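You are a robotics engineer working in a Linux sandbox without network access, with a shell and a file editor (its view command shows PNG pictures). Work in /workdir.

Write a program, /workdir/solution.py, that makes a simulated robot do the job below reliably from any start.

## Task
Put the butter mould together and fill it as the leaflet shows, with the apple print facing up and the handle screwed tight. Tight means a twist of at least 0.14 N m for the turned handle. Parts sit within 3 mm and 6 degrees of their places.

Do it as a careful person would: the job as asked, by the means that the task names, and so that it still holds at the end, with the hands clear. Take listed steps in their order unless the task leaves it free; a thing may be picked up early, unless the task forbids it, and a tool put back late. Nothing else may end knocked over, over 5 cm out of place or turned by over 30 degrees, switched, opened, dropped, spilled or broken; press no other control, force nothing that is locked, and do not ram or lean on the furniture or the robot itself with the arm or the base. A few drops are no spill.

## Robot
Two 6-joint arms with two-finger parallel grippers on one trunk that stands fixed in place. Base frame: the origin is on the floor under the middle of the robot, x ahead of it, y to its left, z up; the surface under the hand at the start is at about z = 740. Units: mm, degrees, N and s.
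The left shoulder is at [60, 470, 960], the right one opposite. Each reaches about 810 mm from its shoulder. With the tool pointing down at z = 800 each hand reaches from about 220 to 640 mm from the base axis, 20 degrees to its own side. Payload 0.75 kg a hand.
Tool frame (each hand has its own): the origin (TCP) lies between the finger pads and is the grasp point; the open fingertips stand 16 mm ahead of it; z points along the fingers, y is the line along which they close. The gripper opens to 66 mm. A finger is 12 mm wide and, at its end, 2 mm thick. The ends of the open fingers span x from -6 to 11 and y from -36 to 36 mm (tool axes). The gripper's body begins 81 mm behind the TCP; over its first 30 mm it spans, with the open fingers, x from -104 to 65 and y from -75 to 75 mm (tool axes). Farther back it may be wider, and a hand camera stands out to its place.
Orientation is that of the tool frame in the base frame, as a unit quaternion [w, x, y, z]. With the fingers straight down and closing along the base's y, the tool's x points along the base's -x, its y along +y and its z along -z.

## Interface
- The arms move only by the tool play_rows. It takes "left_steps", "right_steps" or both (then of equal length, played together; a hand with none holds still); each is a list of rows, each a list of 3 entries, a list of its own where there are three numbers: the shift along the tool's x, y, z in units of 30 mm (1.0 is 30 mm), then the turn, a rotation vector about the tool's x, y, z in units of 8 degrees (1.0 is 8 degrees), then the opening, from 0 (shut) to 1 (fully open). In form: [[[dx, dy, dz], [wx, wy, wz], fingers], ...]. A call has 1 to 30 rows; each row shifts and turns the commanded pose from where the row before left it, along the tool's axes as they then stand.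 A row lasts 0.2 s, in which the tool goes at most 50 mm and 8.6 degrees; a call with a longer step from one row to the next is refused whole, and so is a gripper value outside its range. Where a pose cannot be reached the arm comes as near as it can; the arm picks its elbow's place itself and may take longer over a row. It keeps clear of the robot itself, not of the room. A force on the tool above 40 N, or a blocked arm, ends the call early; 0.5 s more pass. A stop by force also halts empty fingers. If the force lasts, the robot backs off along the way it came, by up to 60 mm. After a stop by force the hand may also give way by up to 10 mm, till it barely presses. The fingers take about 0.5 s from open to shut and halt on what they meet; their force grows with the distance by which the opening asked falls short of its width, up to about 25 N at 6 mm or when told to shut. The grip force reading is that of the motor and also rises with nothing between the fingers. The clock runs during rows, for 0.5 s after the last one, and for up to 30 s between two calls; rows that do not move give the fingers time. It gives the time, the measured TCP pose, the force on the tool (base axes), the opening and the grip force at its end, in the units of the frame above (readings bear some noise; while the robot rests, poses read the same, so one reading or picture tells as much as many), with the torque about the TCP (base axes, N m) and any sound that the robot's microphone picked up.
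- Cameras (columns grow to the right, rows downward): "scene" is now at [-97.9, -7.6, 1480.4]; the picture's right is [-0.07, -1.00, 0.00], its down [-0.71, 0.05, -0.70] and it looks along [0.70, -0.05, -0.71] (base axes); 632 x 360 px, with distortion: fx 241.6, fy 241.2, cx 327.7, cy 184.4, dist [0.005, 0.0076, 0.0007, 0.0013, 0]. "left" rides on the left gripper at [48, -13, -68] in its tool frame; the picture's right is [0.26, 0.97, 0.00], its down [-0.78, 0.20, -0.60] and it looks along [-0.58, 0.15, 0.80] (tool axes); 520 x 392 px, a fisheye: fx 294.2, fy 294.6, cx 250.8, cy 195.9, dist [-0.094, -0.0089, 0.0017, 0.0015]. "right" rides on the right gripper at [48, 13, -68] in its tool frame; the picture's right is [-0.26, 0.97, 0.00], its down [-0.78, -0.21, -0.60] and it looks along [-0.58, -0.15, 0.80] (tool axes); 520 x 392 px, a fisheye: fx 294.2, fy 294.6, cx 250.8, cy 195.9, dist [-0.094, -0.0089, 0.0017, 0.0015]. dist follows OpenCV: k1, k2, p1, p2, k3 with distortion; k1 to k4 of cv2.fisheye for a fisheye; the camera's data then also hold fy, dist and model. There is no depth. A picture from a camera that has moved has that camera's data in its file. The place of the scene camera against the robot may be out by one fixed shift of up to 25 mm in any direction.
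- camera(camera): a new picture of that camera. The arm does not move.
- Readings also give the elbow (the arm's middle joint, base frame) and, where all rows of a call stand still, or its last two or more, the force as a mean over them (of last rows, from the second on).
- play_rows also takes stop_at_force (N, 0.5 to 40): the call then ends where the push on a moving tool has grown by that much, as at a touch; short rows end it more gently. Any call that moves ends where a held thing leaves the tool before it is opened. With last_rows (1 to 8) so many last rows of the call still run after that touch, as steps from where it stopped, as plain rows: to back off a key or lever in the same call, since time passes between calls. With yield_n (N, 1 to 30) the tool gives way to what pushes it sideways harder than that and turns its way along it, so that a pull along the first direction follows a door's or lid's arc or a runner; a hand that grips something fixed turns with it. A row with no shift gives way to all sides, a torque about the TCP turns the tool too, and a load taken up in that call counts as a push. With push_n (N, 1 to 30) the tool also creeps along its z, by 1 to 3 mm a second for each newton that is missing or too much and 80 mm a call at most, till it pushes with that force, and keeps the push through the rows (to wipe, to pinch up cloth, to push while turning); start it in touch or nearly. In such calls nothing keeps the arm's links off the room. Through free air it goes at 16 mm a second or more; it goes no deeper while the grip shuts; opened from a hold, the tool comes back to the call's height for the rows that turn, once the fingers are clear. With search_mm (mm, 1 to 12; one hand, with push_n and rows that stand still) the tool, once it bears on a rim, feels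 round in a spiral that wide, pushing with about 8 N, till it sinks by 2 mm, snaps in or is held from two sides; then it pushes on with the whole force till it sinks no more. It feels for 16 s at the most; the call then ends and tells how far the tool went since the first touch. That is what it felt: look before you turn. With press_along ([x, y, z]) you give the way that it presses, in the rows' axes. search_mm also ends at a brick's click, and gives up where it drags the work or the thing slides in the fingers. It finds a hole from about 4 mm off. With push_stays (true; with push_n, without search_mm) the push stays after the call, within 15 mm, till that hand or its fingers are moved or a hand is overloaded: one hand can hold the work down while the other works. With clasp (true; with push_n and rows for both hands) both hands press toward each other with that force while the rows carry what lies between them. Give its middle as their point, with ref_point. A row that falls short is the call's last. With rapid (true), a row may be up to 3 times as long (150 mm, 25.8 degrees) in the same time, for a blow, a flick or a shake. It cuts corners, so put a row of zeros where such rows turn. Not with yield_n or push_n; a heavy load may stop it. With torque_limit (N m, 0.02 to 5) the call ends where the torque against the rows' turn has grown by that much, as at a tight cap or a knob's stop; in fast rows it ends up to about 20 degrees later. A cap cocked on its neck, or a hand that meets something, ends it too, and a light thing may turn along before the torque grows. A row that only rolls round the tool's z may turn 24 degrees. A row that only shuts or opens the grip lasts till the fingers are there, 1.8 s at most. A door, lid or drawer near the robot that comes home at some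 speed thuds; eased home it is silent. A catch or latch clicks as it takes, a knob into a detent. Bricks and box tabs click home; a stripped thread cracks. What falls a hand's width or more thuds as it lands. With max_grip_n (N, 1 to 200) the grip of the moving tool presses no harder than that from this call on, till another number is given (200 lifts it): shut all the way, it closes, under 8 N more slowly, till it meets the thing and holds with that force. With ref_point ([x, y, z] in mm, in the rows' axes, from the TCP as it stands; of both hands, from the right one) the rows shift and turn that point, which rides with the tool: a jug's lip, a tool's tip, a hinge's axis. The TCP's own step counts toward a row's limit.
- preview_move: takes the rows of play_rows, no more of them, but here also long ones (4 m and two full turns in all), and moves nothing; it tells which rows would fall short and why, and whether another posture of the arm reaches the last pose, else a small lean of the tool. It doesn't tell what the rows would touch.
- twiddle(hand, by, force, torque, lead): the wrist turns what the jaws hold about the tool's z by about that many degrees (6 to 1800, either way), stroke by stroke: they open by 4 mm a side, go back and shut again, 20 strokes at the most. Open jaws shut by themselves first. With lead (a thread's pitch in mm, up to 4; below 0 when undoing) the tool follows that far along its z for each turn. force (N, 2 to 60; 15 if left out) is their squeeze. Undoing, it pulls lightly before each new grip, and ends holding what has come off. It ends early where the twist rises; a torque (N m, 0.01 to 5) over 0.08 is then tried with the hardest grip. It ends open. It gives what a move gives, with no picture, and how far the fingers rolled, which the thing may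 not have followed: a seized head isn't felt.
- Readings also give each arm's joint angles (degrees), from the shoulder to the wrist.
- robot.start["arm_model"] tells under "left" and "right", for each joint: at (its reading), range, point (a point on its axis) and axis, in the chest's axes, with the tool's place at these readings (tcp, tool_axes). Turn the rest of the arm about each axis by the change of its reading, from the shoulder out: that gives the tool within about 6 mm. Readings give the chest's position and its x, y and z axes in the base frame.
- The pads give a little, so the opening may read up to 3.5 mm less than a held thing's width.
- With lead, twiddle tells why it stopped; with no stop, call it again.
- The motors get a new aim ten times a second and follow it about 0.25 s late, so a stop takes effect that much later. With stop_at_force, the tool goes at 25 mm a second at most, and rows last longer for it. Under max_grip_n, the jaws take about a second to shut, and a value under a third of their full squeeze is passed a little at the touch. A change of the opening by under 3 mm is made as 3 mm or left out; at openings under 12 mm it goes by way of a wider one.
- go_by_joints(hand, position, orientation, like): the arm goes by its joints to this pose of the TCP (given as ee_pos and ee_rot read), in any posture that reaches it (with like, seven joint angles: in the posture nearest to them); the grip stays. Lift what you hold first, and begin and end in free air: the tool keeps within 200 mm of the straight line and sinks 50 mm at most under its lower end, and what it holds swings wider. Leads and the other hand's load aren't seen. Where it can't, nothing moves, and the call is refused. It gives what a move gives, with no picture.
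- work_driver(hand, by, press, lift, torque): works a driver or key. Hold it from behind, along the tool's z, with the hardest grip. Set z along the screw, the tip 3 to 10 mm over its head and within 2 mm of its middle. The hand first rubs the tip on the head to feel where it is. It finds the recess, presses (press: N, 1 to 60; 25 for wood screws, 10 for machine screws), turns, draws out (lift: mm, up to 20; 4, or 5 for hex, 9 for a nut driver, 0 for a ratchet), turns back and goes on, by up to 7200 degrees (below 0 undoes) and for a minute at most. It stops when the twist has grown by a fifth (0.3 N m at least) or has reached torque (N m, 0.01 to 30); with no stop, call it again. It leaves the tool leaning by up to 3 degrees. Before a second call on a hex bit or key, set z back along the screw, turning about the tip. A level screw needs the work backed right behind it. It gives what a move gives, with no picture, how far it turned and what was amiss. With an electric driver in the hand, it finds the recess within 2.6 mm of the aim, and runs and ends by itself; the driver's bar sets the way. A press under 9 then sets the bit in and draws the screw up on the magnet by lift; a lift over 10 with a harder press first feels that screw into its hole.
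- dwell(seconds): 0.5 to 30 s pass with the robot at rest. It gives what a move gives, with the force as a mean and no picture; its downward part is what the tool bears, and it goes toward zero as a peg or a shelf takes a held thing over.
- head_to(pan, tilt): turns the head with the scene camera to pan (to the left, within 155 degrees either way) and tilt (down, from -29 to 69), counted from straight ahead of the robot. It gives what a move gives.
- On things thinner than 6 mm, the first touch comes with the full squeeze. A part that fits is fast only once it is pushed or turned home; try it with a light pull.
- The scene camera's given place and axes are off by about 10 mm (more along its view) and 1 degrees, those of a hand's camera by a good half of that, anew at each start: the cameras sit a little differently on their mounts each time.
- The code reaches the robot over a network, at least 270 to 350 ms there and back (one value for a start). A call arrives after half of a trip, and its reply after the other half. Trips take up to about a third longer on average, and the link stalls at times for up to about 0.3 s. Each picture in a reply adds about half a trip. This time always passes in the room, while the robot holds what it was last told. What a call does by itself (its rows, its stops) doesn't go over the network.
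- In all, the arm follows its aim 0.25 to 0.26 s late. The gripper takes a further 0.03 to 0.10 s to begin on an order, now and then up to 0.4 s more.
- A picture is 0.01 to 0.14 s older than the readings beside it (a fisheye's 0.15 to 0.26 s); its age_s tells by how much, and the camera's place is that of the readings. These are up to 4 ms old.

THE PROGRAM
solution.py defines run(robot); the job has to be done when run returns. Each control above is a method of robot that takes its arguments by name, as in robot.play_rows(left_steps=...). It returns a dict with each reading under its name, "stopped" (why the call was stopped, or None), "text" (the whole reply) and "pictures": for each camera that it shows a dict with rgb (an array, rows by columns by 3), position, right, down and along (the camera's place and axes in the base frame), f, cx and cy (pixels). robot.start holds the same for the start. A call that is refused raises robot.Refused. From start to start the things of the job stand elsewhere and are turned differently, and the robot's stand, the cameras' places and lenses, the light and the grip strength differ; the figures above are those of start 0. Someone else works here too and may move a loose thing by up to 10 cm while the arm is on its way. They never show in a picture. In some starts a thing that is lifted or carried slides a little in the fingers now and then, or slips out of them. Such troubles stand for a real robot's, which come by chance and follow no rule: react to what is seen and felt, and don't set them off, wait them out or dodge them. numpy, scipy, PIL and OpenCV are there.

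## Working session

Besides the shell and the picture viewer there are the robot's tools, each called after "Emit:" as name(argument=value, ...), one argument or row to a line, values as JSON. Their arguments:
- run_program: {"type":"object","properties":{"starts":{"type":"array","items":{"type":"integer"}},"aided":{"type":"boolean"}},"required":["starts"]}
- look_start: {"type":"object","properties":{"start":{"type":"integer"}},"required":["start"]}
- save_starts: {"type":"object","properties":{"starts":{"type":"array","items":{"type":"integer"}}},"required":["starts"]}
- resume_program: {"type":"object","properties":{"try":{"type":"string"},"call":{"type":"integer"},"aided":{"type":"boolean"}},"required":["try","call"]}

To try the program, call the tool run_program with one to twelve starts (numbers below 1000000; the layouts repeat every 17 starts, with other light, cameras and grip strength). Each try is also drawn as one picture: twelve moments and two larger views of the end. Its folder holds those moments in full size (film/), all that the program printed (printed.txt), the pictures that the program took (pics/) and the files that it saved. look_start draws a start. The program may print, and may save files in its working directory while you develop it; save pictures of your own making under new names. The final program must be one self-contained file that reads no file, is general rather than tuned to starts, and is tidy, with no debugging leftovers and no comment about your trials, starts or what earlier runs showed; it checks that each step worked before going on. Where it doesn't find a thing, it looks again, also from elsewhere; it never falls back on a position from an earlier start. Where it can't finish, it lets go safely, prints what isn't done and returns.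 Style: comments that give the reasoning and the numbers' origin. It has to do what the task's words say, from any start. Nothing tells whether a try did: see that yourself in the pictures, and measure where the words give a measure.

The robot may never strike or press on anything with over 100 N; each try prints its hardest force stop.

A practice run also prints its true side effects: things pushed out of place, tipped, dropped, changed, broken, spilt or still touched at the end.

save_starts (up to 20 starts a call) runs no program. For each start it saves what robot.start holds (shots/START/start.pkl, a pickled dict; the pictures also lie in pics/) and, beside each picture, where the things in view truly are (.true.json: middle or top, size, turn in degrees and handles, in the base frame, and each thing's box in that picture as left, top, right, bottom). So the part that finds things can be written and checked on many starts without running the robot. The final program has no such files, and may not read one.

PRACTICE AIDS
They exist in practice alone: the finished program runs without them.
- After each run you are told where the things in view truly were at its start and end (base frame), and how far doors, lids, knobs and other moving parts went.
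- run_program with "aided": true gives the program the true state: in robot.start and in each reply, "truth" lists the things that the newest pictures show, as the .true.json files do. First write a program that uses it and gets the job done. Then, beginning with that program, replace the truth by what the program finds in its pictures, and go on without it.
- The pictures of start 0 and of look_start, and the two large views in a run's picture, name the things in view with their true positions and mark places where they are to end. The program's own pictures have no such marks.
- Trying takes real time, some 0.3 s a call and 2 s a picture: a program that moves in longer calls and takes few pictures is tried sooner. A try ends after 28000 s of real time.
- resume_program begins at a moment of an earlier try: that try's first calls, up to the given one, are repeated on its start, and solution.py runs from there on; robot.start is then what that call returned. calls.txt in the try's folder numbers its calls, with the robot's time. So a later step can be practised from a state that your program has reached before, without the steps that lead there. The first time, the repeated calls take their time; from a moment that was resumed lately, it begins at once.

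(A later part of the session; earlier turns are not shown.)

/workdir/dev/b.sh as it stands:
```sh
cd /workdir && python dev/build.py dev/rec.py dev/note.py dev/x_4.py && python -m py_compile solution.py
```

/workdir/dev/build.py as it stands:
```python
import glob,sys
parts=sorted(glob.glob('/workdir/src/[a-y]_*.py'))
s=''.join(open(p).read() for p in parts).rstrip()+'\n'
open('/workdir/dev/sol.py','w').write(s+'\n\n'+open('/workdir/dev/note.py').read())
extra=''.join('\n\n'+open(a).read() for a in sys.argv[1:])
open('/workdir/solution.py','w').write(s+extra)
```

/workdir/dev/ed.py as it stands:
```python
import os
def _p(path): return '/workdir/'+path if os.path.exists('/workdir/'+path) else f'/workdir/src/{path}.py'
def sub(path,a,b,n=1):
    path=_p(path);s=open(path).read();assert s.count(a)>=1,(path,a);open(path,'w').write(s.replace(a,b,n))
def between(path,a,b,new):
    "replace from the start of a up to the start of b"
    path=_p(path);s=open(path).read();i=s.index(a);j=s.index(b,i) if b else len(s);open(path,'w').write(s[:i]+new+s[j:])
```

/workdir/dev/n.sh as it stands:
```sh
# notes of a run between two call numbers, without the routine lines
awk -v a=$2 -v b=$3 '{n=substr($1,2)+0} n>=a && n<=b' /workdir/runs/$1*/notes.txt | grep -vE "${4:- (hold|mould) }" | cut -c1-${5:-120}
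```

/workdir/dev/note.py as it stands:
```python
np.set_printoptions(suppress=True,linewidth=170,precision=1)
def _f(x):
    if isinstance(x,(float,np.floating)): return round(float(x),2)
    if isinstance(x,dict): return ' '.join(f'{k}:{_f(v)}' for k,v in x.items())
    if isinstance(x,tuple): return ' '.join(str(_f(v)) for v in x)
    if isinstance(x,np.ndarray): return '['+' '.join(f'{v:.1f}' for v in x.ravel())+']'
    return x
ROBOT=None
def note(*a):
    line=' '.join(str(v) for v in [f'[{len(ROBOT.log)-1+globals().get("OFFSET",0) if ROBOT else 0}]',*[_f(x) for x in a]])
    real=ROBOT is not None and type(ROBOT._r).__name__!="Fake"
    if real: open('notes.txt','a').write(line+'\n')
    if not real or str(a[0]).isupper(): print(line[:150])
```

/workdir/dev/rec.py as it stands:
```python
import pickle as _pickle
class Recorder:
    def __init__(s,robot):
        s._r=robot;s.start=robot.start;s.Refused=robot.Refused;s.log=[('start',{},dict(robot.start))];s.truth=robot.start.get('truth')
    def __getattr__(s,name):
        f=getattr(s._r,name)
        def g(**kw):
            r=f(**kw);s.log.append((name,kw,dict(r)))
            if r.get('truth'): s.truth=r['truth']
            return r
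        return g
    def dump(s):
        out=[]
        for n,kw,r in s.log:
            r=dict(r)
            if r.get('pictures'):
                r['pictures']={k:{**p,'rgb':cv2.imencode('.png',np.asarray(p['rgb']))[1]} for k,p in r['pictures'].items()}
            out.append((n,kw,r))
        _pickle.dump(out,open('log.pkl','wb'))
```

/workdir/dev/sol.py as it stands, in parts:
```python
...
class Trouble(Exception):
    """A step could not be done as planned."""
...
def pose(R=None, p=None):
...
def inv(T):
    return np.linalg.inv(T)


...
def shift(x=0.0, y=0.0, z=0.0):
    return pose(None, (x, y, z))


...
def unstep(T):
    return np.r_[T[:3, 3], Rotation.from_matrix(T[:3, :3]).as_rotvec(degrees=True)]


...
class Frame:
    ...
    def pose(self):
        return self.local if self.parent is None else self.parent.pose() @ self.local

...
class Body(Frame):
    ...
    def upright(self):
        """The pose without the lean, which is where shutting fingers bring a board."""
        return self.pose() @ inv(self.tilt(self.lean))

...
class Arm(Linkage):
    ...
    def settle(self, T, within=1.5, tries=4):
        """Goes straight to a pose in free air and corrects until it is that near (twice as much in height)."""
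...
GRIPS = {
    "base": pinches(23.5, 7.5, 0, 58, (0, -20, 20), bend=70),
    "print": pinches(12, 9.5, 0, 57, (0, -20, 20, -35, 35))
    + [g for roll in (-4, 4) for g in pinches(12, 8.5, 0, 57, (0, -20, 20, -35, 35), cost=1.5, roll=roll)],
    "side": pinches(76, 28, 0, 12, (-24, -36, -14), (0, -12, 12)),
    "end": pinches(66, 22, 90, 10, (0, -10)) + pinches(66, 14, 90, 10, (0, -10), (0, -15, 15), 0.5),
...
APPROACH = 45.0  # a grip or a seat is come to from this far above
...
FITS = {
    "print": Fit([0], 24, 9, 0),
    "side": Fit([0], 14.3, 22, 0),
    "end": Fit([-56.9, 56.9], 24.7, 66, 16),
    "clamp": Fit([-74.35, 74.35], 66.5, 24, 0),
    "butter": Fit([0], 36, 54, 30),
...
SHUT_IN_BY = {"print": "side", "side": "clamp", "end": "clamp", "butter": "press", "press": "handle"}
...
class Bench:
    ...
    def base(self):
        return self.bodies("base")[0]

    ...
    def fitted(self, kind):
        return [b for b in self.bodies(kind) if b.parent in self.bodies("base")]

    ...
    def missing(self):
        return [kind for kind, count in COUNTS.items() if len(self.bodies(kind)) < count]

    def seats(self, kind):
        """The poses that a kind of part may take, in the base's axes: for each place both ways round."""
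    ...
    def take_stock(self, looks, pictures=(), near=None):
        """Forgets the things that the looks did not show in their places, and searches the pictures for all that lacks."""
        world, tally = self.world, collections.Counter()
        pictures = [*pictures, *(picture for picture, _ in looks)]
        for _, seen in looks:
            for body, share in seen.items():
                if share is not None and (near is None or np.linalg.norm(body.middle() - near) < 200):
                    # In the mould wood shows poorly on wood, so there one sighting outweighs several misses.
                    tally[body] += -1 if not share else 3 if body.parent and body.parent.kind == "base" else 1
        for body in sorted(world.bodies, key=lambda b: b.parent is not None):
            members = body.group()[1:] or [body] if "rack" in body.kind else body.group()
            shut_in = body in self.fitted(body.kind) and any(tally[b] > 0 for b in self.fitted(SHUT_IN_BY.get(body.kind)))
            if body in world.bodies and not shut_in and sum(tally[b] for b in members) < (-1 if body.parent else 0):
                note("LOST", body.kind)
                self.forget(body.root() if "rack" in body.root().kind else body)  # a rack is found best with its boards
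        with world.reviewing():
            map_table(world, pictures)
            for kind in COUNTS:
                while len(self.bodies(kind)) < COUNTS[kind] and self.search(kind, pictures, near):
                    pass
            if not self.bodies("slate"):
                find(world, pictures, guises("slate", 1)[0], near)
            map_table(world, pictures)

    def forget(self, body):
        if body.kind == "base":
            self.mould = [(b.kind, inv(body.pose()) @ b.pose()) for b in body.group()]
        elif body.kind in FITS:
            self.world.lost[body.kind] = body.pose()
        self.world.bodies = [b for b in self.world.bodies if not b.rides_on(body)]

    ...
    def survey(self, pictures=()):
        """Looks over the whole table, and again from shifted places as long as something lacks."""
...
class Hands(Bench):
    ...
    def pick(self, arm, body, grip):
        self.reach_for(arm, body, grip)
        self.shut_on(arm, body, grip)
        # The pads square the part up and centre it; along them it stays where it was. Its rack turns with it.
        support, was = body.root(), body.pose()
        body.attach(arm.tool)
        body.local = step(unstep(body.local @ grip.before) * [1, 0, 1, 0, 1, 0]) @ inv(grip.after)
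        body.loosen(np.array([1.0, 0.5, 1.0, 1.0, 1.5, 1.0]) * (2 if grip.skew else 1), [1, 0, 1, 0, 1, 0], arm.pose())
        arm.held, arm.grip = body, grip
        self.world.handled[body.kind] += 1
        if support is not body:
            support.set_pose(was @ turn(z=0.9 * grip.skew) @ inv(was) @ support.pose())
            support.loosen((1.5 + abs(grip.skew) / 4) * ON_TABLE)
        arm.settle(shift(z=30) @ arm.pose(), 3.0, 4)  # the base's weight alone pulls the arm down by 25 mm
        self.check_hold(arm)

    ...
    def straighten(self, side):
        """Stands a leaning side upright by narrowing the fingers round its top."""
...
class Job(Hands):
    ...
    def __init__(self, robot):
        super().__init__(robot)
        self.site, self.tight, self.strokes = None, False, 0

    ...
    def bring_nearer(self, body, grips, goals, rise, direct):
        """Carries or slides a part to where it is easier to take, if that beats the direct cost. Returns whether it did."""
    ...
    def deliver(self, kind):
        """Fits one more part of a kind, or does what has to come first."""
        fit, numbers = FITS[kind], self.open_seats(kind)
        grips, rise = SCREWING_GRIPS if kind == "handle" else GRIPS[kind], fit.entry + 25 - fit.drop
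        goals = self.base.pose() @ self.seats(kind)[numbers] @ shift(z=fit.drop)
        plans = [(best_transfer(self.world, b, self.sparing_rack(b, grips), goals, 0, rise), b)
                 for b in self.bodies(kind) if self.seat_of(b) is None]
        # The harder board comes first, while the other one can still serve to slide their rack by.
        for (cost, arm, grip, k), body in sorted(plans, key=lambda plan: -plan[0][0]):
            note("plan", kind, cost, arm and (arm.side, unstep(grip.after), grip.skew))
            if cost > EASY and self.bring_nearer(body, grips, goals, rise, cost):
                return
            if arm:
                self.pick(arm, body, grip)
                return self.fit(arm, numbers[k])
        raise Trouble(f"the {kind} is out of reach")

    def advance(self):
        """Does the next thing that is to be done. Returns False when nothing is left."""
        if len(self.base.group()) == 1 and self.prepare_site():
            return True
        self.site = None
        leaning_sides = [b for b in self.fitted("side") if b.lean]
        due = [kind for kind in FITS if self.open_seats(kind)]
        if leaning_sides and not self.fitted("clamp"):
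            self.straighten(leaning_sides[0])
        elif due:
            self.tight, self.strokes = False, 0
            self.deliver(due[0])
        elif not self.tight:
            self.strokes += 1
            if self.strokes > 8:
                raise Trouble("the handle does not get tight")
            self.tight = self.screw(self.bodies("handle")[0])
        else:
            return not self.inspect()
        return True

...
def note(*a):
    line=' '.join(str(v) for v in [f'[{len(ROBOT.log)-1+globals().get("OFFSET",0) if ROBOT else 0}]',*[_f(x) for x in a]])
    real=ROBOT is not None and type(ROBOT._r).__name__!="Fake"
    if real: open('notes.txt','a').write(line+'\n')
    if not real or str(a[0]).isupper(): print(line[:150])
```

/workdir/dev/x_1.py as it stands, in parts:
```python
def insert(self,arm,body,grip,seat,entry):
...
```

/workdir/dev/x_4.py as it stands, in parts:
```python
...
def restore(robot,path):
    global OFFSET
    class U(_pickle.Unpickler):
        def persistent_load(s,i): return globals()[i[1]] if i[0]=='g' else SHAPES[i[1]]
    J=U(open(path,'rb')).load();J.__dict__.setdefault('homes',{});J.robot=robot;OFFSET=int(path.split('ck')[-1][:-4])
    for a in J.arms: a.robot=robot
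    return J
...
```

Emit:
resume_program(
  try="040_start77",
  call=419,
  aided=true,
)

```text
start 77: the program ran to its end; ended at 1385 s after 1 calls; force stops 0; side effects: none; picture: runs/041_start77/film.png
truly, at the start (base frame, mm): mould base middle [552.0, 60.0, 756.0], turned -87.0 degrees; apple print board middle [287.0, 219.0, 746.0], turned -94.0 degrees; grooved side middle [502.0, 346.0, 786.0], turned -123.0 degrees; end board middle [610.0, -139.0, 781.0], turned -11.0 degrees; mould clamp middle [395.0, -377.0, 759.0], turned -128.0 degrees; grooved side middle [549.0, 315.0, 786.0], turned 57.0 degrees; end board middle [661.0, -148.0, 781.0], turned -11.0 degrees; mould clamp middle [742.0, -282.0, 759.0], turned -42.0 degrees; butter block middle [409.0, 129.0, 762.0], turned -58.0 degrees; pressing board middle [287.0, 436.0, 755.0], turned 30.0 degrees; turned handle middle [548.0, -133.0, 757.0], turned -123.0 degrees; long rack middle [525.0, 330.0, 750.0], turned -123.0 degrees
truly, at the end (base frame, mm): mould base middle [293.0, -28.0, 756.0], turned -77.0 degrees; apple print board middle [293.0, -29.0, 770.0], turned 103.0 degrees; grooved side middle [252.0, -38.0, 792.0], turned -77.0 degrees; end board middle [303.0, -84.0, 799.0], turned -78.0 degrees; mould clamp middle [395.0, -377.0, 759.0], turned -128.0 degrees; grooved side middle [331.0, -20.0, 792.0], turned 103.0 degrees; end board middle [280.0, 27.0, 797.0], turned -77.0 degrees; mould clamp middle [742.0, -282.0, 759.0], turned -42.0 degrees; butter block middle [409.0, 129.0, 762.0], turned -58.0 degrees; pressing board middle [287.0, 436.0, 755.0], turned 30.0 degrees; turned handle middle [548.0, -133.0, 757.0], turned -123.0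 degrees; butter slate middle [445.0, -170.0, 743.0], turned -90.0 degrees; short rack middle [620.0, -160.0, 750.0], turned -125.0 degrees; long rack middle [522.0, 332.0, 750.0], turned -122.0 degrees
{'name': 'mould base', 'centre': [293.0, -28.0, 756.0], 'yaw': -77.0, 'tilt': 0, 'foot_top_z': [740.0, 773.0]}
{'name': 'grooved side', 'centre': [252.0, -38.0, 792.0], 'yaw': -77.0, 'tilt': 11, 'foot_top_z': [754.0, 831.0]}
{'name': 'end board', 'centre': [303.0, -84.0, 799.0], 'yaw': -78.0, 'tilt': 2, 'foot_top_z': [765.0, 833.0]}
{'name': 'grooved side', 'centre': [331.0, -20.0, 792.0], 'yaw': 103.0, 'tilt': 5, 'foot_top_z': [754.0, 831.0]}
{'name': 'end board', 'centre': [280.0, 27.0, 797.0], 'yaw': -77.0, 'tilt': 0, 'foot_top_z': [764.0, 830.0]}
```

```bash
cd /workdir && sh dev/b.sh; cd dev; sh n.sh 040_start82 342 395 ' (hold|mould|wait) ' 130 | head -30; echo; sh n.sh 040_start80 142 260 ' (hold|mould|wait) ' 130 | head; timeout 500 python ov.py 040_start80 150,152,154,156,158,160 0.85 2>&1 | tail -3
```

```text
[342] FORCED clamp [-14.9 -13.0 75.4 -0.7 0.5 -34.8]
[346] TROUBLE dropped
[354] tumble clamp 0.21 [377.5 -23.1 820.6] [-37.7 11.2 21.8]
[354] tumble clamp 0.21 [386.8 -18.9 819.5] [26.6 -37.6 -137.5]
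[354] tumble clamp 0.21 [390.1 -17.1 815.9] [19.9 -30.9 -136.6]
[354] tumble clamp 0.2 [391.9 -48.1 821.7] [-34.1 -18.1 31.6]
[354] tumble clamp 0.2 [387.7 -37.3 823.6] [17.8 -26.1 -154.0]
[354] find ['clamp'] None None
[354] find in clamp base 0.0
[354] find in clamp base 0.0
[360] tumble clamp 0.25 [384.4 -17.5 820.4] [21.2 -42.4 -140.3]
[360] tumble clamp 0.25 [379.8 -32.0 821.2] [-29.2 -40.0 37.1]
[360] tumble clamp 0.25 [384.3 -18.7 820.2] [4.0 -47.4 -143.7]
[360] tumble clamp 0.24 [383.3 -34.2 821.4] [-29.3 -52.6 39.0]
[360] tumble clamp 0.24 [376.7 -20.7 824.5] [-28.0 -9.5 23.7]
[360] find ['clamp'] 0.71 [405.7 49.7 758.7]
[360] plan clamp inf None
[360] nearer clamp inf inf carry None
[360] plan clamp 0.0 right [0.0 12.5 42.5 127.3 127.3 -0.0] 0
[362] confirm clamp 0.85 [-0.5 0.2 1.4 -0.1 0.0 0.1]
[365] confirm clamp 0.91 [-0.2 0.3 0.2 -0.0 0.0 -0.0]
[366] at grip [-0.6 -0.4 -0.7 -0.1 0.1 0.2]
[367] gripped 8.9 33.1
[375] hover [0.1 -0.2 34.9 -0.2 -0.0 0.0]
[378] hover [-0.4 0.3 28.3 0.2 -0.1 0.1]
[379] down 20 [-0.0 1.5 17.8 0.2 0.1 0.1] [1.7 2.1 -2.5]
[380] down 8 [-0.7 -0.8 10.3 -0.5 0.1 0.1] [3.2 4.7 1.1]
[381] down -1 [0.2 0.1 0.8 -0.2 -0.0 0.1] [-5.5 -7.5 -1.7]
[382] end [-0.0 0.0 0.9 -0.1 -0.0 -0.1]
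[385] seated clamp 0.87 [0.4 -0.1 -0.0 0.1 -0.3 -0.2] [0, 0]

[142] FORCED side [-0.8 4.2 51.6 -0.4 -0.3 -4.5]
[147] TROUBLE dropped
[155] find in side long rack 0.0
[155] find in side long rack 0.0
[155] find in side long rack 0.0
[155] find in side long rack 0.0
[155] find in side long rack 0.0
[155] find in side long rack 0.0
[155] tumble side 0.26 [310.1 30.0 784.3] [0.7 -129.3 -122.7]
[155] tumble side 0.24 [311.0 37.6 785.5] [-2.2 149.3 98.6]
  File "/workdir/dev/mont.py", line 3, in montage
    h=max(i.shape[0] for i in ims);w=max(i.shape[1] for i in ims)
ValueError: max() iterable argument is empty
```

View /workdir/tmp/a.png

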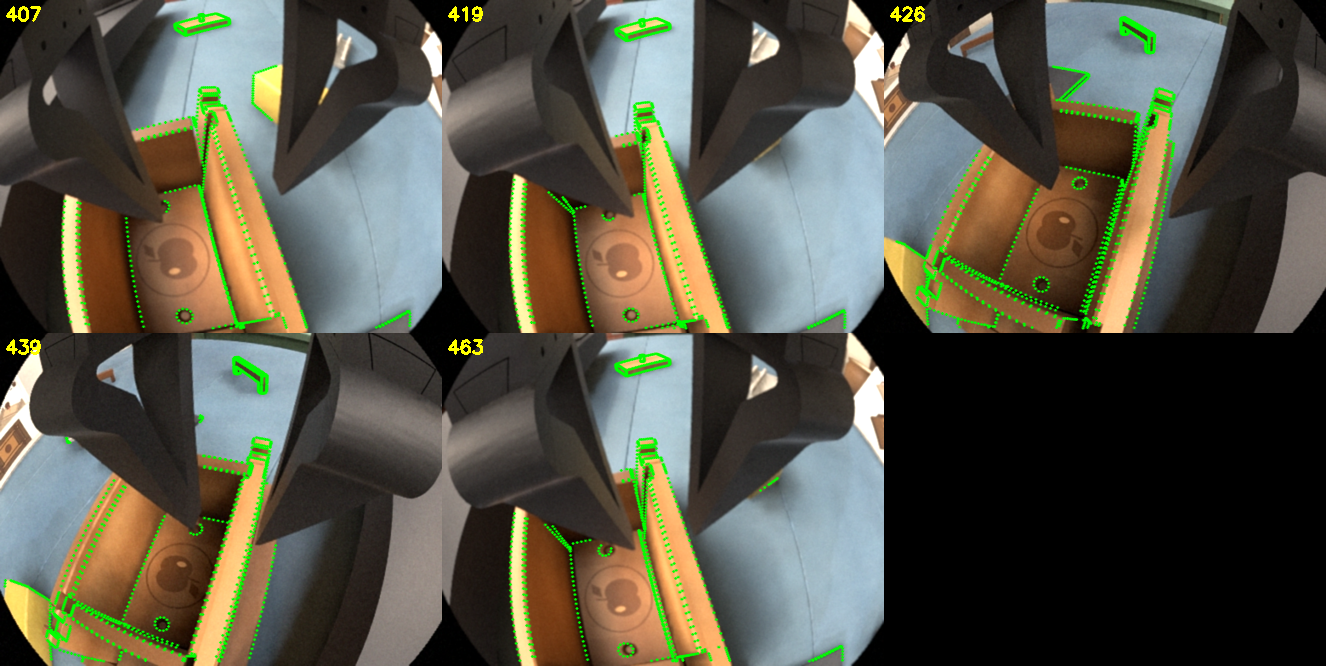

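```bash
cd /workdir/dev; sh n.sh 040_start80 142 260 ' (hold|mould|wait) |find in side' 130 | head -30; sh n.sh 040_start82 385 395 ' (hold|mould|wait) ' 130 | head -12; timeout 500 python ov.py 040_start80 151,153,155,157,159,161 0.85 2>&1 | tail -3; sed -n '/^def tumble/,$p;' ../src/e_find.py | head -5
```

```text
[142] FORCED side [-0.8 4.2 51.6 -0.4 -0.3 -4.5]
[147] TROUBLE dropped
[155] tumble side 0.26 [310.1 30.0 784.3] [0.7 -129.3 -122.7]
[155] tumble side 0.24 [311.0 37.6 785.5] [-2.2 149.3 98.6]
[155] tumble side 0.24 [309.5 27.5 787.2] [-1.8 -142.3 -109.7]
[155] tumble side 0.23 [307.9 27.7 794.6] [-3.4 -108.1 -141.7]
[155] tumble side 0.22 [300.8 27.3 795.4] [-2.9 -106.5 -142.9]
[155] find ['side'] None None
[161] LOST print
[161] tumble side 0.26 [311.8 23.9 777.8] [82.3 -0.3 0.7]
[161] tumble side 0.25 [307.8 6.5 800.7] [8.5 -63.0 -165.6]
[161] tumble side 0.24 [285.3 58.9 802.3] [8.6 -0.9 1.1]
[161] tumble side 0.24 [306.1 6.4 801.6] [12.2 63.1 166.0]
[161] tumble side 0.24 [311.4 37.4 787.9] [67.6 0.2 7.0]
[161] find ['side'] 0.58 [311.0 26.3 782.3]
[161] tumble print 0.18 [288.0 61.1 817.0] [-27.8 -92.2 -113.4]
[161] tumble print 0.18 [253.1 35.3 796.1] [-0.2 0.1 -92.3]
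[161] tumble print 0.18 [271.1 58.2 798.8] [-52.4 -0.2 0.5]
[161] tumble print 0.18 [259.4 35.5 806.3] [11.1 19.3 -177.3]
[161] tumble print 0.17 [260.3 51.4 797.1] [0.1 19.4 178.7]
[161] find ['print'] None None
[161] find in print base 0.0
[192] tumble print 0.1 [307.0 29.7 832.7] [-52.7 14.3 28.3]
[192] tumble print 0.1 [296.7 10.5 819.7] [39.3 11.4 3.7]
[192] tumble print 0.09 [301.4 28.5 817.0] [-10.3 -48.1 -163.6]
[192] tumble print 0.09 [293.3 10.5 819.6] [-10.0 78.0 -159.9]
[192] tumble print 0.09 [295.6 21.6 816.7] [-20.9 -26.6 -161.6]
[192] find ['print'] None None
[192] find in print base 0.42
[223] tumble print 0.06 [344.7 53.4 805.2] [16.1 21.4 177.1]
[385] seated clamp 0.87 [0.4 -0.1 -0.0 0.1 -0.3 -0.2] [0, 0]
[385] plan clamp inf None
[385] nearer clamp inf inf carry None
[385] TROUBLE the clamp is out of reach
[393] plan clamp inf None
[393] nearer clamp inf inf carry None
[393] TROUBLE the clamp is out of reach
def tumbles(world, pictures, kind, T):
    """Poses in which a part that fell from about T may lie, on or against the known things.

    Many random poses are let tip until they rest; the likeliest are then varied, each by itself.
    """
```

View /workdir/tmp/a.png

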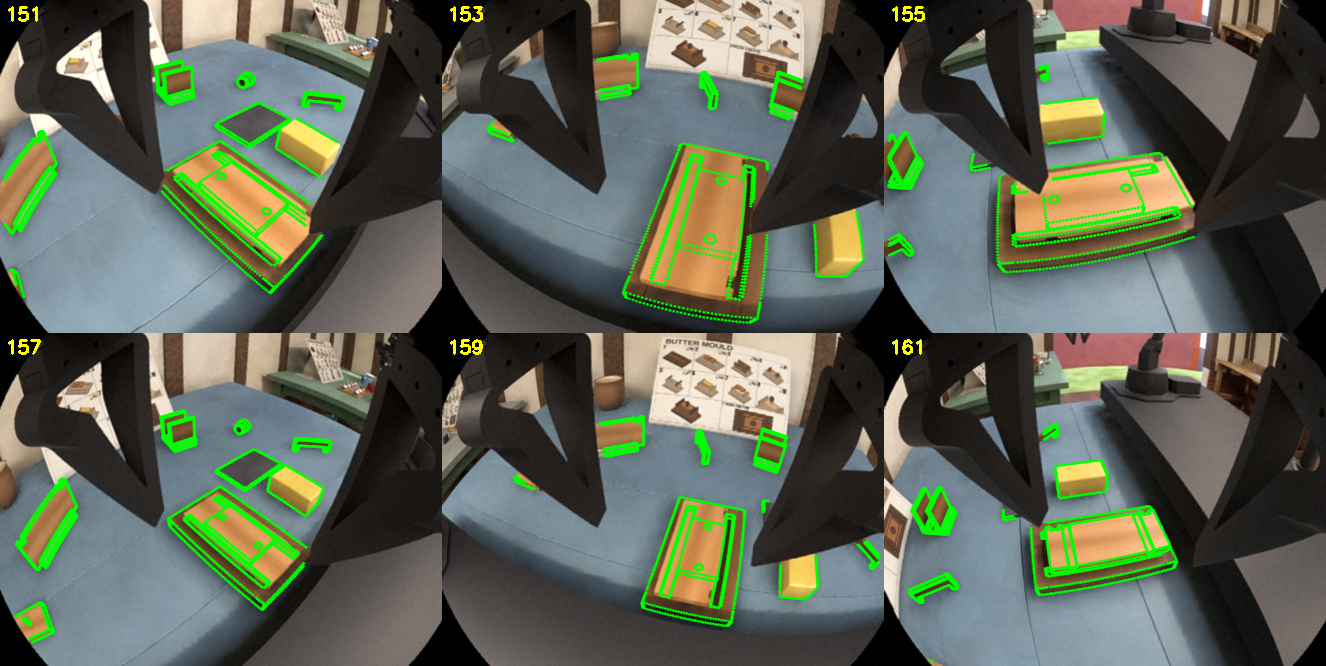

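```bash
cd /workdir; cat src/e_find.py
```

```text
# ------------------------------------------------------------ finding things

CELL = 4.0
GRID = np.stack(np.meshgrid(np.arange(160, 860, CELL), np.arange(-640, 640, CELL), indexing="ij"), -1)
ON_TABLE = np.array([1.0, 1.0, 0.02, 0.02, 0.02, 1.0])  # scales an uncertainty for a thing that stands level

LYING = shift(z=16.7) @ turn(y=-90) @ shift(z=-21)  # the handle on its side
COUNTS = {"base": 1, "side": 2, "end": 2, "butter": 1, "print": 1, "press": 1, "clamp": 2, "handle": 1}
RACK_SLOTS = {"side": ("long rack", [turn(z=a) @ shift(y=-28.2, z=8) for a in (0, 180)]),
              "end": ("short rack", [turn(z=a) @ shift(x=-26.3, z=8) for a in (90, 270)])}
# How far a part may be off its place in what holds it.
PLAY = {"long rack": [3, 0.6, 0.1, 0.5, 0.05, 0.4], "short rack": [0.5, 2, 0.1, 0.05, 0.5, 0.7], "base": [0.4] * 6}
# The leans at which a board comes to rest: against either rail of a rack's slot, or outward in the base's.
LEANS = {"long rack": (0, 13, -13), "short rack": (0, 13, -13), "base": (0, 9)}


def guises(kind, count):
    """The ways in which up to so many parts of a kind may be met. Each is a group: a list of (kind, pose in the group)."""
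    groups = [[(kind, LYING)]] if kind == "handle" else []
    if kind in RACK_SLOTS:
        name, slots = RACK_SLOTS[kind]
        groups += [[(name, np.eye(4))] + [(kind, T) for T in slots[:n]] for n in range(count, 0, -1)]
    return groups + [[(kind, np.eye(4))]]


def stances(body):
    """The ways in which a part may be stood on the table: upright; a tumbled one, on its way there, on any face."""
    turns = [turn(x, y) for x, y in ((90, 0), (-90, 0), (0, 90), (0, -90), (180, 0)) if body.tumbled()]
    others = [shift(z=-apply(R, body.shape.points)[:, 2].min()) @ R @ shift(*-body.shape.middle * [1, 1, 0]) for R in turns]
    return [np.eye(4)] + ([LYING] if body.kind == "handle" else others)


def cells(P):
    """The grid cells under points, as an index."""
    i = np.clip(np.round((P[..., :2] - GRID[0, 0]) / CELL).astype(int), 0, np.array(GRID.shape[:2]) - 1)
    return i[..., 0], i[..., 1]


def votes(world, pictures, colour, height):
    """For each grid cell at a height: how many pictures show the colour there, and how many show table."""
    points, yes, no = np.dstack([GRID, np.full(GRID.shape[:2], TABLE + height)]), 0.0, 0.0
    for picture in pictures:
        P = apply(inv(world.camera_of(picture).pose()), points)
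        uv = picture.project(P)
        clear = picture.clear(uv) & (P[..., 2] > 0.4 * np.linalg.norm(P, axis=-1))
        yes = yes + clear * picture.sample(picture.maps[colour], uv)
        no = no + clear * picture.sample(picture.maps["table"], uv)
    return yes, no


def proposals(world, pictures, members, allowed, count):
    """Level poses at which a block of the group's size is filled with its colour and has table all round."""
    solids = [(SHAPES[kind], T) for kind, T in (members[1:] if "rack" in members[0][0] else members[:1])]
    corners = np.vstack([apply(T, (s.boxes if len(s.boxes) else s.blocks).reshape(-1, 3)) for s, T in solids])
    centre = (corners.min(0) + corners.max(0)) / 2 * [1, 1, 0]
    size = corners.max(0) - centre
    # The block looks the same from several sides; the group may not.
    lopsided = np.abs(sum(T[:2, 3] for _, T in members)).max() > 10
    spins = range(0, 360, 45) if members[0][1] is LYING else (0, 180) if lopsided else (0, 90) if abs(size[0] - size[1]) < 5 else (0,)
    # Seen from the robot, a low cut shows where the block begins and a high one where it ends.
    low, high = {"clamp": (0.6, 0.9), "handle": (0.35, 0.7)}.get(members[0][0], (0.25, 0.92))
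    cuts = [votes(world, pictures, solids[-1][0].colour, share * size[2]) for share in (low, high)]
    yes, no = np.minimum(cuts[0][0], cuts[1][0]), np.maximum(cuts[0][1], cuts[1][1])
    filled, empty = world.top * yes / (yes + 3 * no + 0.2), no / (no + 0.2)
    reach = int(np.hypot(*size[:2]) / CELL) + 5
    window = np.dstack(np.meshgrid(*[np.arange(-reach, reach + 1) * CELL] * 2, indexing="ij"))
    yaws, score = np.arange(0, 180, 6.0), []
    for yaw in yaws:
        d = (np.abs(window @ turn(z=yaw)[:2, :2]) - size[:2]).max(-1)
        inside, ring = 1.0 * (d < 0), 1.0 * ((d > 3) & (d < 14))
        score.append(sum(cv2.filter2D(image, -1, kernel / kernel.sum(), borderType=cv2.BORDER_CONSTANT)
                         for image, kernel in ((filled, inside), (empty, ring))) - 1)
    score, found = np.where(allowed, score, -1), []
    for _ in range(count):
        i, a, b = np.unravel_index(score.argmax(), score.shape)
        if score[i, a, b] > 0.05:
            found.append([flat(*GRID[a, b], yaws[i] + spin) @ shift(*-centre) for spin in spins])
        alike = np.abs(wrap(2 * (yaws - yaws[i]))) < (50 if reach > 12 else 360)
        score[alike, max(a - 5, 0):a + 6, max(b - 5, 0):b + 6] = -1
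    return found


class Surroundings:
    """The known things round a place, as maps with cells of 1 mm, and the nearest pictures of it."""

    SIZE = 500

    def __init__(self, world, pictures, place):
        self.corner, self.heights = place[:2] - self.SIZE / 2, np.full((self.SIZE,) * 2, TABLE, np.float32)
        for body in world.bodies:
            for block in body.shape.blocks:
                P = apply(body.pose(), list(itertools.product(*block.T)))
                hull = cv2.convexHull(np.int32(P[:, :2] - self.corner)[:, ::-1].copy())
                self.heights = np.maximum(self.heights, cv2.fillConvexPoly(np.zeros_like(self.heights), hull, P[:, 2].max()))
        nearest = sorted(pictures, key=lambda p: np.linalg.norm(world.camera_of(p).pose()[:3, 3] - place))[:4]
        self.views = [(p, T, world.unexplained(p), self.shadow(T[:3, 3])) for p in nearest for T in [world.camera_of(p).pose()]]

    def shadow(self, eye):
        """The height under which each cell is hidden from an eye."""
        heights, (x, y) = self.heights.copy(), eye[:2] - self.corner
        for k in np.linspace(1.02, 2, 70):
            cast = cv2.warpAffine(self.heights, np.array([[k, 0, (1 - k) * y], [0, k, (1 - k) * x]]), heights.shape, flags=cv2.INTER_NEAREST)
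            heights = np.maximum(heights, eye[2] + k * (cast - eye[2]))
        return heights

    def under(self, heights, P):
        i = np.clip(P[..., :2] - self.corner, 0, self.SIZE - 1).astype(int)
        return heights[i[..., 0], i[..., 1]]

    def resting(self, shape, R, places):
        """Where the middle of a shape comes to rest when it is let down over each place, turned by each R."""
        P = np.float32(shape.skin[shape.distance(shape.skin) > -2.5] - shape.middle) @ np.float32(R).transpose(0, 2, 1)
        return np.c_[places[:, :2], (self.under(self.heights, P[..., :2] + places[:, None, :2]) - P[..., 2]).max(1) + 2]

    def resemblance(self, shape, R, middles, blur):
        """A quick measure of how well a shape fits the pictures at each of many poses."""
        length = np.cumsum(np.linalg.norm(shape.along, axis=1) * shape.convex)
        i = np.searchsorted(length, np.linspace(1, length[-1], 72))
        offset, along, face_a, face_b = (np.float32(v[i]) @ np.float32(R).transpose(0, 2, 1) for v in
                                         (shape.points - shape.middle, unit(shape.along), shape.face_a, shape.face_b))
        P, score = offset + np.float32(middles)[:, None], 0.0
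        for picture, camera, unexplained, shadow in self.views:
            view = P - np.float32(camera[:3, 3])
            sees_a, sees_b = (view * face_a).sum(-1) < 0, (view * face_b).sum(-1) < 0
            uv, ahead, inside = (picture.project(Q @ np.float32(camera[:3, :3])) for Q in (view, view + along, view - 0.3 * offset))
            normal = unit((ahead - uv)[..., ::-1] * [1, -1])
            outward = np.sign((normal * (uv - inside)).sum(-1)) * (sees_a != sees_b)
            colour, shade = ((picture.sample(picture.slope(name, blur), uv) * normal).sum(-1) for name in (shape.colour, "shade"))
            edges = np.clip(-colour * outward, -0.3, 0.8) + 0.6 * shape.inner * 2 * np.tanh(2 * np.abs(shade))
            fill = (picture.sample(picture.maps[shape.colour], inside) - 0.85) * picture.clear(inside)
            visible = (sees_a | sees_b) & (P[..., 2] > self.under(shadow, P) - 3)
            score = score + ((edges * picture.sample(unexplained, uv) + fill * picture.clear(uv) / 2) * visible).mean(1)
        return score / len(self.views)


def tumbles(world, pictures, kind, T):
    """Poses in which a part that fell from about T may lie, on or against the known things.

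    Many random poses are let tip until they rest; the likeliest are then varied, each by itself.
    """
    def varied(R, sigma):
        return Rotation.from_rotvec(random.normal(size=(len(R), 3)) * sigma, degrees=True).as_matrix() @ R

    shape, random, start, found = SHAPES[kind], world.random, apply(T, SHAPES[kind].middle), []
    around = Surroundings(world, pictures, start)
    # Poses to draw from, each with its scatter in shift and in turn: as the part fell, rolled over, or in line with the mould.
    draws = [(T, 20, [5, 5, 20]), (T, 20, [5, 5, 20]), (T, 40, [5, 5, 25]), (T, 30, 100), (T, 30, 100), (T, 55, 100)]
    draws += [(b.pose(), [12, 1.5, 0], [40, 40, 2]) for b in world.bodies if b.kind == "base" and np.linalg.norm(b.middle() - start) < 200]
    for U, scatter, spin in draws:
        R = U[:3, :3] @ varied(np.tile(np.eye(3), (4000, 1, 1)), spin)
        middles = around.resting(shape, R, apply(U, shape.middle + random.normal(size=(len(R), 3)) * scatter))
        for sigma in np.geomspace(25, 2, 14):
            other = varied(R, [sigma, sigma, 0])
            there = around.resting(shape, other, middles)
            lower = there[:, 2] < middles[:, 2]
            R[lower], middles[lower] = other[lower], there[lower]
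        best = np.argsort(-around.resemblance(shape, R, middles, 4))[:20]
        found.append((R[best], middles[best]))
    R, middles = map(np.concatenate, zip(*found))
    for size in np.geomspace(5, 0.7, 12):
        sigma = size * (np.arange(24 * len(R)) % 24 > 0)[:, None]  # the first of each 24 stays as it is
        R = varied(R.repeat(24, 0), sigma)
        middles = around.resting(shape, R, middles.repeat(24, 0) + random.normal(size=(len(R), 3)) * sigma)
        score = around.resemblance(shape, R, middles, 4 if size > 3 else 2 if size > 1.2 else 1)
        best = score.reshape(-1, 24).argmax(1) + np.arange(0, len(R), 24)
        R, middles, score = R[best], middles[best], score[best]
    for _ in range(5):
        k = score.argmax()
        note("tumble", kind, score[k], middles[k], unstep(pose(R[k]))[3:])
        poses = [pose(R[k], middles[k]) @ shift(*-shape.middle)]
        if kind in ("print", "press", "butter"):  # these look the same either way up, but for the boards' marks
            poses.append(poses[0] @ shift(z=shape.boxes[0, :, 2].sum()) @ turn(x=180))
        if score[k] > 0.05:
            yield sorted(poses, key=lambda U: -U[2, 2])[:1 if kind == "butter" else 2]
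        score[(np.linalg.norm(middles - middles[k], axis=1) < 5) & (np.abs((R * R[k]).sum(1)).min(1) > 0.99)] = -1


def map_table(world, pictures):
    """Notes where the table is bare or bears known things. Beyond that, as at the leaflet that
    leans at the back, anything is taken to rise at 60 degrees."""
    bare = cv2.morphologyEx((votes(world, pictures, "table", 0)[1] > 0.7).astype(np.uint8), cv2.MORPH_OPEN, np.ones((3, 3)))
    if world.top.all():
        _, labels, stats, _ = cv2.connectedComponentsWithStats(cv2.morphologyEx(bare, cv2.MORPH_OPEN, np.ones((9, 9))))
        largest = (labels == 1 + stats[1:, cv2.CC_STAT_AREA].argmax()).astype(np.uint8)
        world.top = cv2.fillConvexPoly(np.zeros_like(bare), cv2.convexHull(cv2.findNonZero(largest)), 1) > 0
    level = np.dstack([GRID, np.full(GRID.shape[:2], TABLE + 10)])
    known = np.any([b.shape.distance(apply(inv(b.pose()), level)) < 25 for b in world.bodies], 0)
    world.free |= world.top & ((bare > 0) | known)
    unknown = (~world.free & ~known & (GRID[..., 0] > 450)).astype(np.uint8)
    world.relief = np.minimum(1.7 * CELL * cv2.distanceTransform(unknown, cv2.DIST_L2, 3), 200)


def marks_agree(world, pictures, body):
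    """Whether a board shows the marks that it should. The print board has two holes, and an apple on its upper
    face; the pressing board has its screw there."""
    (_, _, bottom), (_, _, top) = body.shape.boxes[0]
    middle = [(x, y, z) for x in (-2, 0, 2) for y in (-2, 0, 2) for z in np.linspace(0, body.shape.high[2] - top, 8)]
    spots, verdicts = ([(-38.8, 0, 0), (38.8, 0, 0)], middle, [(x, y, 0) for x in (-38.8, 38.8) for y in (18, -18)]), []
    for picture in pictures:
        T = inv(world.camera_of(picture).pose()) @ body.pose()
        eye = inv(T)[:3, 3]
        uv = [picture.project(apply(T @ (shift(z=top) if eye[2] > 0 else shift(z=bottom) @ turn(x=180)), P)) for P in spots]
        if picture.fisheye and picture.clear(np.vstack(uv)).all() and np.linalg.norm(eye) < min(480, 4 * abs(eye[2])):
            holes, mark, plain = (picture.sample(picture.maps["shade"], u[None]) for u in uv)
            # The marks differ from the plain wood by 1 and more, its grain by 0.3 at most.
            verdicts.append((np.median(plain) - holes.mean() > 0.7) == (body.kind == "print")
                            and (np.abs(mark - np.median(plain)).max() > 0.7) == (eye[2] > 0))
    return 2 * sum(verdicts) >= max(len(verdicts), body.tumbled())


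def suppose_group(world, members, T):
    """Puts the members into the world, standing on the table at about T."""
    kind, local = members[0]
    first = Body(world, kind, None, T @ local, np.zeros(6))
    # The butter may lie on its slate, or half on it.
    sigma = {"butter": [4, 4, 4, 4, 4, 5], "handle": ON_TABLE * [4, 4, 1, 1, 1, 15]}.get(kind, ON_TABLE * [4, 4, 1, 1, 1, 5])
    first.loosen(sigma if T[2, 3] == TABLE else [2] * 6, axes=T)
    return [first] + [Body(world, kind, first, local, PLAY[first.kind]) for kind, local in members[1:]]


def credit(world, pictures, bodies):
    """Fits supposed bodies to the pictures. Returns how well they fit (0 to 1)."""
    far = {p: np.linalg.norm(world.camera_of(p).pose()[:3, 3] - bodies[0].middle()) for p in pictures}
    fits, rack_fits, kind = [], [0.0], bodies[0].kind
    for picture in sorted(pictures, key=far.get):
        shares = [world.see(picture, body, 0.6) for body in bodies[::-1]]
        fits += [(share, 1 / far[picture]) for share, body in zip(shares, bodies[::-1])
                 if share is not None and "rack" not in body.kind]
        rack_fits += [shares[-1] or 0.0]
        if len(fits) >= 6 or (len(fits) >= 3 and not any(share for share, _ in fits)):
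            break
    P = np.vstack([apply(b.pose(), b.shape.skin) for b in bodies])
    others = [b for b in world.bodies if b not in bodies and b is not bodies[0].parent]
    if not fits or any(b.shape.distance(apply(inv(b.pose()), P)).min() < -1.5 for b in others):
        return 0.0
    shares, weights = np.array(fits).T
    score = (shares * weights).sum() / (weights.sum() + 0.25 * weights.mean())  # one picture alone proves less
    if kind in ("print", "press") and not marks_agree(world, pictures, bodies[0]):
        score *= 0.5
    return score * (0.5 if "rack" in kind and max(rack_fits) < 0.6 else 1)


def find(world, pictures, members, near=None, radius=150.0):
    """Adds the best-fitting instance of a group to the world and returns its bodies, or None."""
    allowed = world.top & (near is None or np.linalg.norm(GRID - near[:2], axis=-1) < radius)
    kind = members[0][0]
    for body in world.bodies:
        if {kind, body.kind} != {"butter", "slate"}:
            level = np.dstack([GRID, np.full(GRID.shape[:2], min(body.middle()[2], TABLE + 30))])
            allowed &= body.shape.distance(apply(inv(body.pose()), level)) > 10
    before, best = world.save(), (0.55, None, None)
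    fallen = tumbles(world, pictures, kind, world.lost[kind]) if kind in world.lost and members[0][1] is not LYING else ()
    for poses in itertools.chain(proposals(world, pictures, members, allowed, 6), fallen):
        for T in poses:
            bodies = suppose_group(world, members, T)
            score = credit(world, pictures, bodies)
            if score > best[0]:
                best = score, bodies, world.save()
            world.restore(before)
        if best[0] > 0.8:
            break
    if best[1]:
        world.restore(best[2])
    note("find", [k for k, _ in members], best[1] and best[0], best[1] and best[1][0].middle())
    return best[1]


def find_in(world, pictures, kind, holder, local, lean=0):
    """Adds a part to the world if the pictures show it at a given place in a rack or in the mould."""
    before = world.save()
    body = Body(world, kind, holder, local, np.add(PLAY[holder.kind], [1, 1, 0.5, 1, 1, 1]))
    body.set_lean(lean)
    score = credit(world, pictures, [body])
    note("find in", kind, holder.kind, score)
    if score < 0.65:
        world.restore(before)
    return score >= 0.65
```

```bash
cd /workdir && cat > tmp/e5.py <<'EOF'
import sys;sys.path.insert(0,'/workdir/dev')
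from ed import *
sub('h_job','''        arm.settle(shift(z=30) @ arm.pose(), 3.0, 4)  # the base's weight alone pulls the arm down by 25 mm
''','''        height = max(FITS[body.kind].entry + 8, 30) if support is self.base and support is not body else 30
        arm.settle(shift(z=height) @ arm.pose(), 3.0, 4)  # the base's weight alone pulls the arm down by 25 mm
''')
sub('h_job','''        world, tally = self.world, collections.Counter()
''','''        world, tally, lacking = self.world, collections.Counter(), self.missing()
''')
sub('h_job','''            shut_in = body in self.fitted(body.kind) and any(tally[b] > 0 for b in self.fitted(SHUT_IN_BY.get(body.kind)))
            if body in world.bodies and not shut_in and''','''            # A part in the mould may be hidden by those that come after it, or by one that fell on it.
            hidden = body in self.fitted(body.kind) and (lacking or any(tally[b] > 0 for b in self.fitted(SHUT_IN_BY.get(body.kind))))
            if body in world.bodies and not hidden and''')
sub('i_steps','''        raise Trouble(f"the {kind} is out of reach")

''','''        for _, body in plans:  # something else may have been taken for it
            self.forget(body)
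        self.survey()
        raise Trouble(f"the {kind} is out of reach")

    def right_side(self, side):
        """Stands a leaning side upright. An end that has missed its groove pushes the other side over each
        time; so at the third time in a row, the end that is farthest off is taken out again."""
        self.rightings += 1
        if self.rightings < 3 or not self.fitted("end"):
            return self.straighten(side)
        self.rightings, seats = 0, self.base.pose() @ self.seats("end")
        end = max(self.fitted("end"), key=lambda b: min(np.linalg.norm(unstep(inv(seat) @ b.pose())) for seat in seats))
        note("REFIT", unstep(end.local))
        if not self.bring_nearer(end, GRIPS["end"], seats, APPROACH, np.inf):
            raise Trouble("an end that has missed its groove cannot be taken out")

''')
sub('i_steps','''            self.straighten(leaning_sides[0])
        elif due:
            self.tight, self.strokes = False, 0
''','''            self.right_side(leaning_sides[0])
        elif due:
            self.tight, self.strokes, self.rightings = False, 0, 0
''')
sub('i_steps','self.site, self.tight, self.strokes = None, False, 0','self.site, self.tight, self.strokes, self.rightings = None, False, 0, 0')
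sub('dev/x_4.py',"J.__dict__.setdefault('homes',{});","J.__dict__.setdefault('homes',{});J.__dict__.setdefault('rightings',2);")
EOF
python tmp/e5.py; sh dev/b.sh; cd dev; sh n.sh 040_start82 262 312 ' (mould|wait) ' 130 | head -60; ls ../runs/040_start77/ | grep ck | tr '\n' ' '
```

```text
[265] confirm end 0.82 [-5.1 0.4 -1.1 -0.4 4.6 0.1]
[269] at grip [1.6 1.1 2.4 -0.2 0.1 -0.1]
[270] gripped 8.9 33.0
[272] hold 0.78 [0.7 -0.3 4.0 -0.2 -0.9 -0.7]
[275] hold 0.67 [-0.6 -0.5 6.0 -0.2 -2.0 -1.3]
[278] hold 0.77 [0.4 -0.3 4.6 -0.1 -1.1 -1.0]
[278] hover [0.6 1.8 75.0 0.9 -0.2 0.3]
[280] hold 0.74 [0.6 -0.2 4.3 0.0 -1.0 -0.9]
[280] hover [0.2 1.3 70.5 0.2 -0.1 0.0]
[281] down 62 [0.6 4.0 67.5 0.9 0.1 -0.2] [0.6 1.5 1.2]
[282] down 53 [0.8 7.1 63.7 1.7 0.0 -0.2] [1.1 1.8 4.3]
[283] hold 0.74 [1.2 -0.0 2.4 -0.3 6.1 -0.4]
[283] end [1.1 15.8 62.7 8.8 -0.4 0.0]
[283] AGAIN end [1.1 15.8 62.7 8.8 -0.4 0.0]
[285] hold 0.84 [1.1 0.1 2.5 -0.1 6.1 -0.2]
[288] hold 0.79 [1.2 0.1 2.4 -0.2 6.1 -0.1]
[288] hover [-0.4 -0.3 76.7 0.1 -0.2 0.1]
[291] hold 0.76 [0.8 0.1 3.2 -0.2 5.4 -0.2]
[291] hover [-0.5 -1.6 70.7 -1.0 -0.0 -0.3]
[295] hold 0.81 [1.1 0.1 2.5 -0.1 6.1 -0.1]
[295] hover [0.6 1.5 71.6 0.7 -0.1 0.1]
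[299] hold 0.73 [0.7 0.0 3.4 -0.3 5.3 -0.2]
[299] hover [0.0 -2.0 71.6 -0.9 -0.1 0.1]
[300] down 62 [-0.2 0.9 61.2 0.2 -0.0 -0.1] [1.8 3.4 -0.8]
[301] down 53 [0.4 0.7 54.0 0.1 0.0 -0.1] [1.0 2.2 -0.5]
[302] down 44 [-0.1 -0.6 44.6 -0.1 -0.0 0.2] [0.3 0.0 -0.5]
[303] down 32 [-0.2 1.0 34.0 0.4 0.1 0.1] [-1.2 -0.8 -1.4]
[304] down 20 [0.2 -1.6 18.1 -0.3 0.0 -0.1] [-0.1 -0.7 -3.7]
[305] down 15 [0.3 0.2 16.5 0.2 0.0 -0.2] [0.2 4.1 -0.4]
[306] hold 0.84 [-0.5 0.1 -0.6 -0.1 6.1 -0.1]
[306] end [0.5 1.3 11.6 1.0 0.2 -0.2]
[309] seated end 0.75 [0.1 1.3 1.4 -0.4 -0.3 -0.2] [0, 9]
[309] STRAIGHTEN left
ck1005.pkl ck128.pkl ck160.pkl ck173.pkl ck193.pkl ck241.pkl ck267.pkl ck283.pkl ck319.pkl ck336.pkl ck400.pkl ck419.pkl ck439.pkl ck463.pkl ck483.pkl ck502.pkl ck518.pkl ck535.pkl ck550.pkl ck569.pkl ck589.pkl ck605.pkl ck62.pkl ck623.pkl ck643.pkl ck663.pkl ck680.pkl ck697.pkl ck713.pkl ck744.pkl ck762.pkl ck778.pkl ck79.pkl ck799.pkl ck816.pkl ck832.pkl ck850.pkl ck868.pkl ck884.pkl ck900.pkl ck986.pkl ck99.pkl 
```

```bash
cd /workdir && echo "RESUME='/workdir/runs/040_start77/ck419.pkl'" > tmp/res.py && python dev/build.py dev/rec.py dev/note.py dev/x_4.py tmp/res.py && python -m py_compile solution.py
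```

```text
(no output)
```

Emit:
resume_program(
  try="040_start77",
  call=419,
)

```text
start 77: the program ran to its end; ended at 3184 s after 559 calls; force stops 0; side effects: none; picture: runs/042_start77/film.png
truly, at the start (base frame, mm): mould base middle [552.0, 60.0, 756.0], turned -87.0 degrees; apple print board middle [287.0, 219.0, 746.0], turned -94.0 degrees; grooved side middle [502.0, 346.0, 786.0], turned -123.0 degrees; end board middle [610.0, -139.0, 781.0], turned -11.0 degrees; mould clamp middle [395.0, -377.0, 759.0], turned -128.0 degrees; grooved side middle [549.0, 315.0, 786.0], turned 57.0 degrees; end board middle [661.0, -148.0, 781.0], turned -11.0 degrees; mould clamp middle [742.0, -282.0, 759.0], turned -42.0 degrees; butter block middle [409.0, 129.0, 762.0], turned -58.0 degrees; pressing board middle [287.0, 436.0, 755.0], turned 30.0 degrees; turned handle middle [548.0, -133.0, 757.0], turned -123.0 degrees; long rack middle [525.0, 330.0, 750.0], turned -123.0 degrees
truly, at the end (base frame, mm): mould base middle [293.0, -28.0, 756.0], turned -77.0 degrees; grooved side middle [257.0, -37.0, 792.0], turned -77.0 degrees; end board middle [304.0, -85.0, 797.0], turned -77.0 degrees; mould clamp middle [308.0, -102.0, 824.0], turned -77.0 degrees; grooved side middle [327.0, -21.0, 792.0], turned 103.0 degrees; end board middle [280.0, 27.0, 797.0], turned -77.0 degrees; mould clamp middle [276.0, 43.0, 824.0], turned -77.0 degrees; pressing board middle [291.0, -28.0, 835.0], turned 102.0 degrees; turned handle middle [291.0, -28.0, 857.0], turned 97.0 degrees
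[419] REFIT [57.1 -1.9 24.9 -0.1 0.1 -0.7]
[439] STRAIGHTEN left
[455] STRAIGHTEN right
[478] REFIT [-57.4 1.3 25.8 0.4 1.9 179.3]
[497] STRAIGHTEN left
[576] STRAIGHTEN right
[689] TROUBLE the press is not where it was
[698] LOST press
[800] TROUBLE no clear way for the left arm
The mould is put together and filled, and its handle is tight.
```

```bash
cd /workdir && sh dev/b.sh; cd dev; sh n.sh 042_start77 685 830 ' (mould|wait|hold|tumble) ' 130 | head -50
```

```text
[685] confirm press 0.95 [0.2 -0.3 0.5 0.0 0.0 -0.1]
[689] confirm press 0.0 [0.0 -0.0 0.0 -0.0 0.0 -0.0]
[689] TROUBLE the press is not where it was
[698] LOST press
[698] find ['press'] None None
[729] find ['press'] None None
[760] find ['press'] None None
[791] find ['press'] 0.56 [216.6 466.3 755.5]
[791] plan press 2.0 left [27.3 0.0 19.6 -0.0 -155.0 -0.0] 0
[793] confirm press 0.96 [0.1 0.5 0.4 0.0 -0.1 0.3]
[796] confirm press 0.96 [-0.2 0.2 -0.1 -0.0 -0.0 0.0]
[797] at grip [0.3 -1.0 0.2 0.0 0.0 0.2]
[798] gripped 56.1 23.9
[800] TROUBLE no clear way for the left arm
[806] set down [1.2 0.4 0.1 0.1 -0.2 -0.1]
[809] confirm press 0.9 [-0.9 0.5 -0.8 -0.0 0.0 0.7]
[816] plan press 1.05 left [7.7 0.0 19.1 -0.0 -150.0 -0.0] 0
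[818] confirm press 0.96 [1.4 -0.1 0.4 -0.0 -0.0 -0.1]
[820] confirm press 0.96 [-0.1 0.0 -0.1 -0.0 0.1 0.0]
[821] at grip [-0.8 -0.1 -0.6 0.1 -0.2 -0.0]
[822] gripped 56.1 24.5
```

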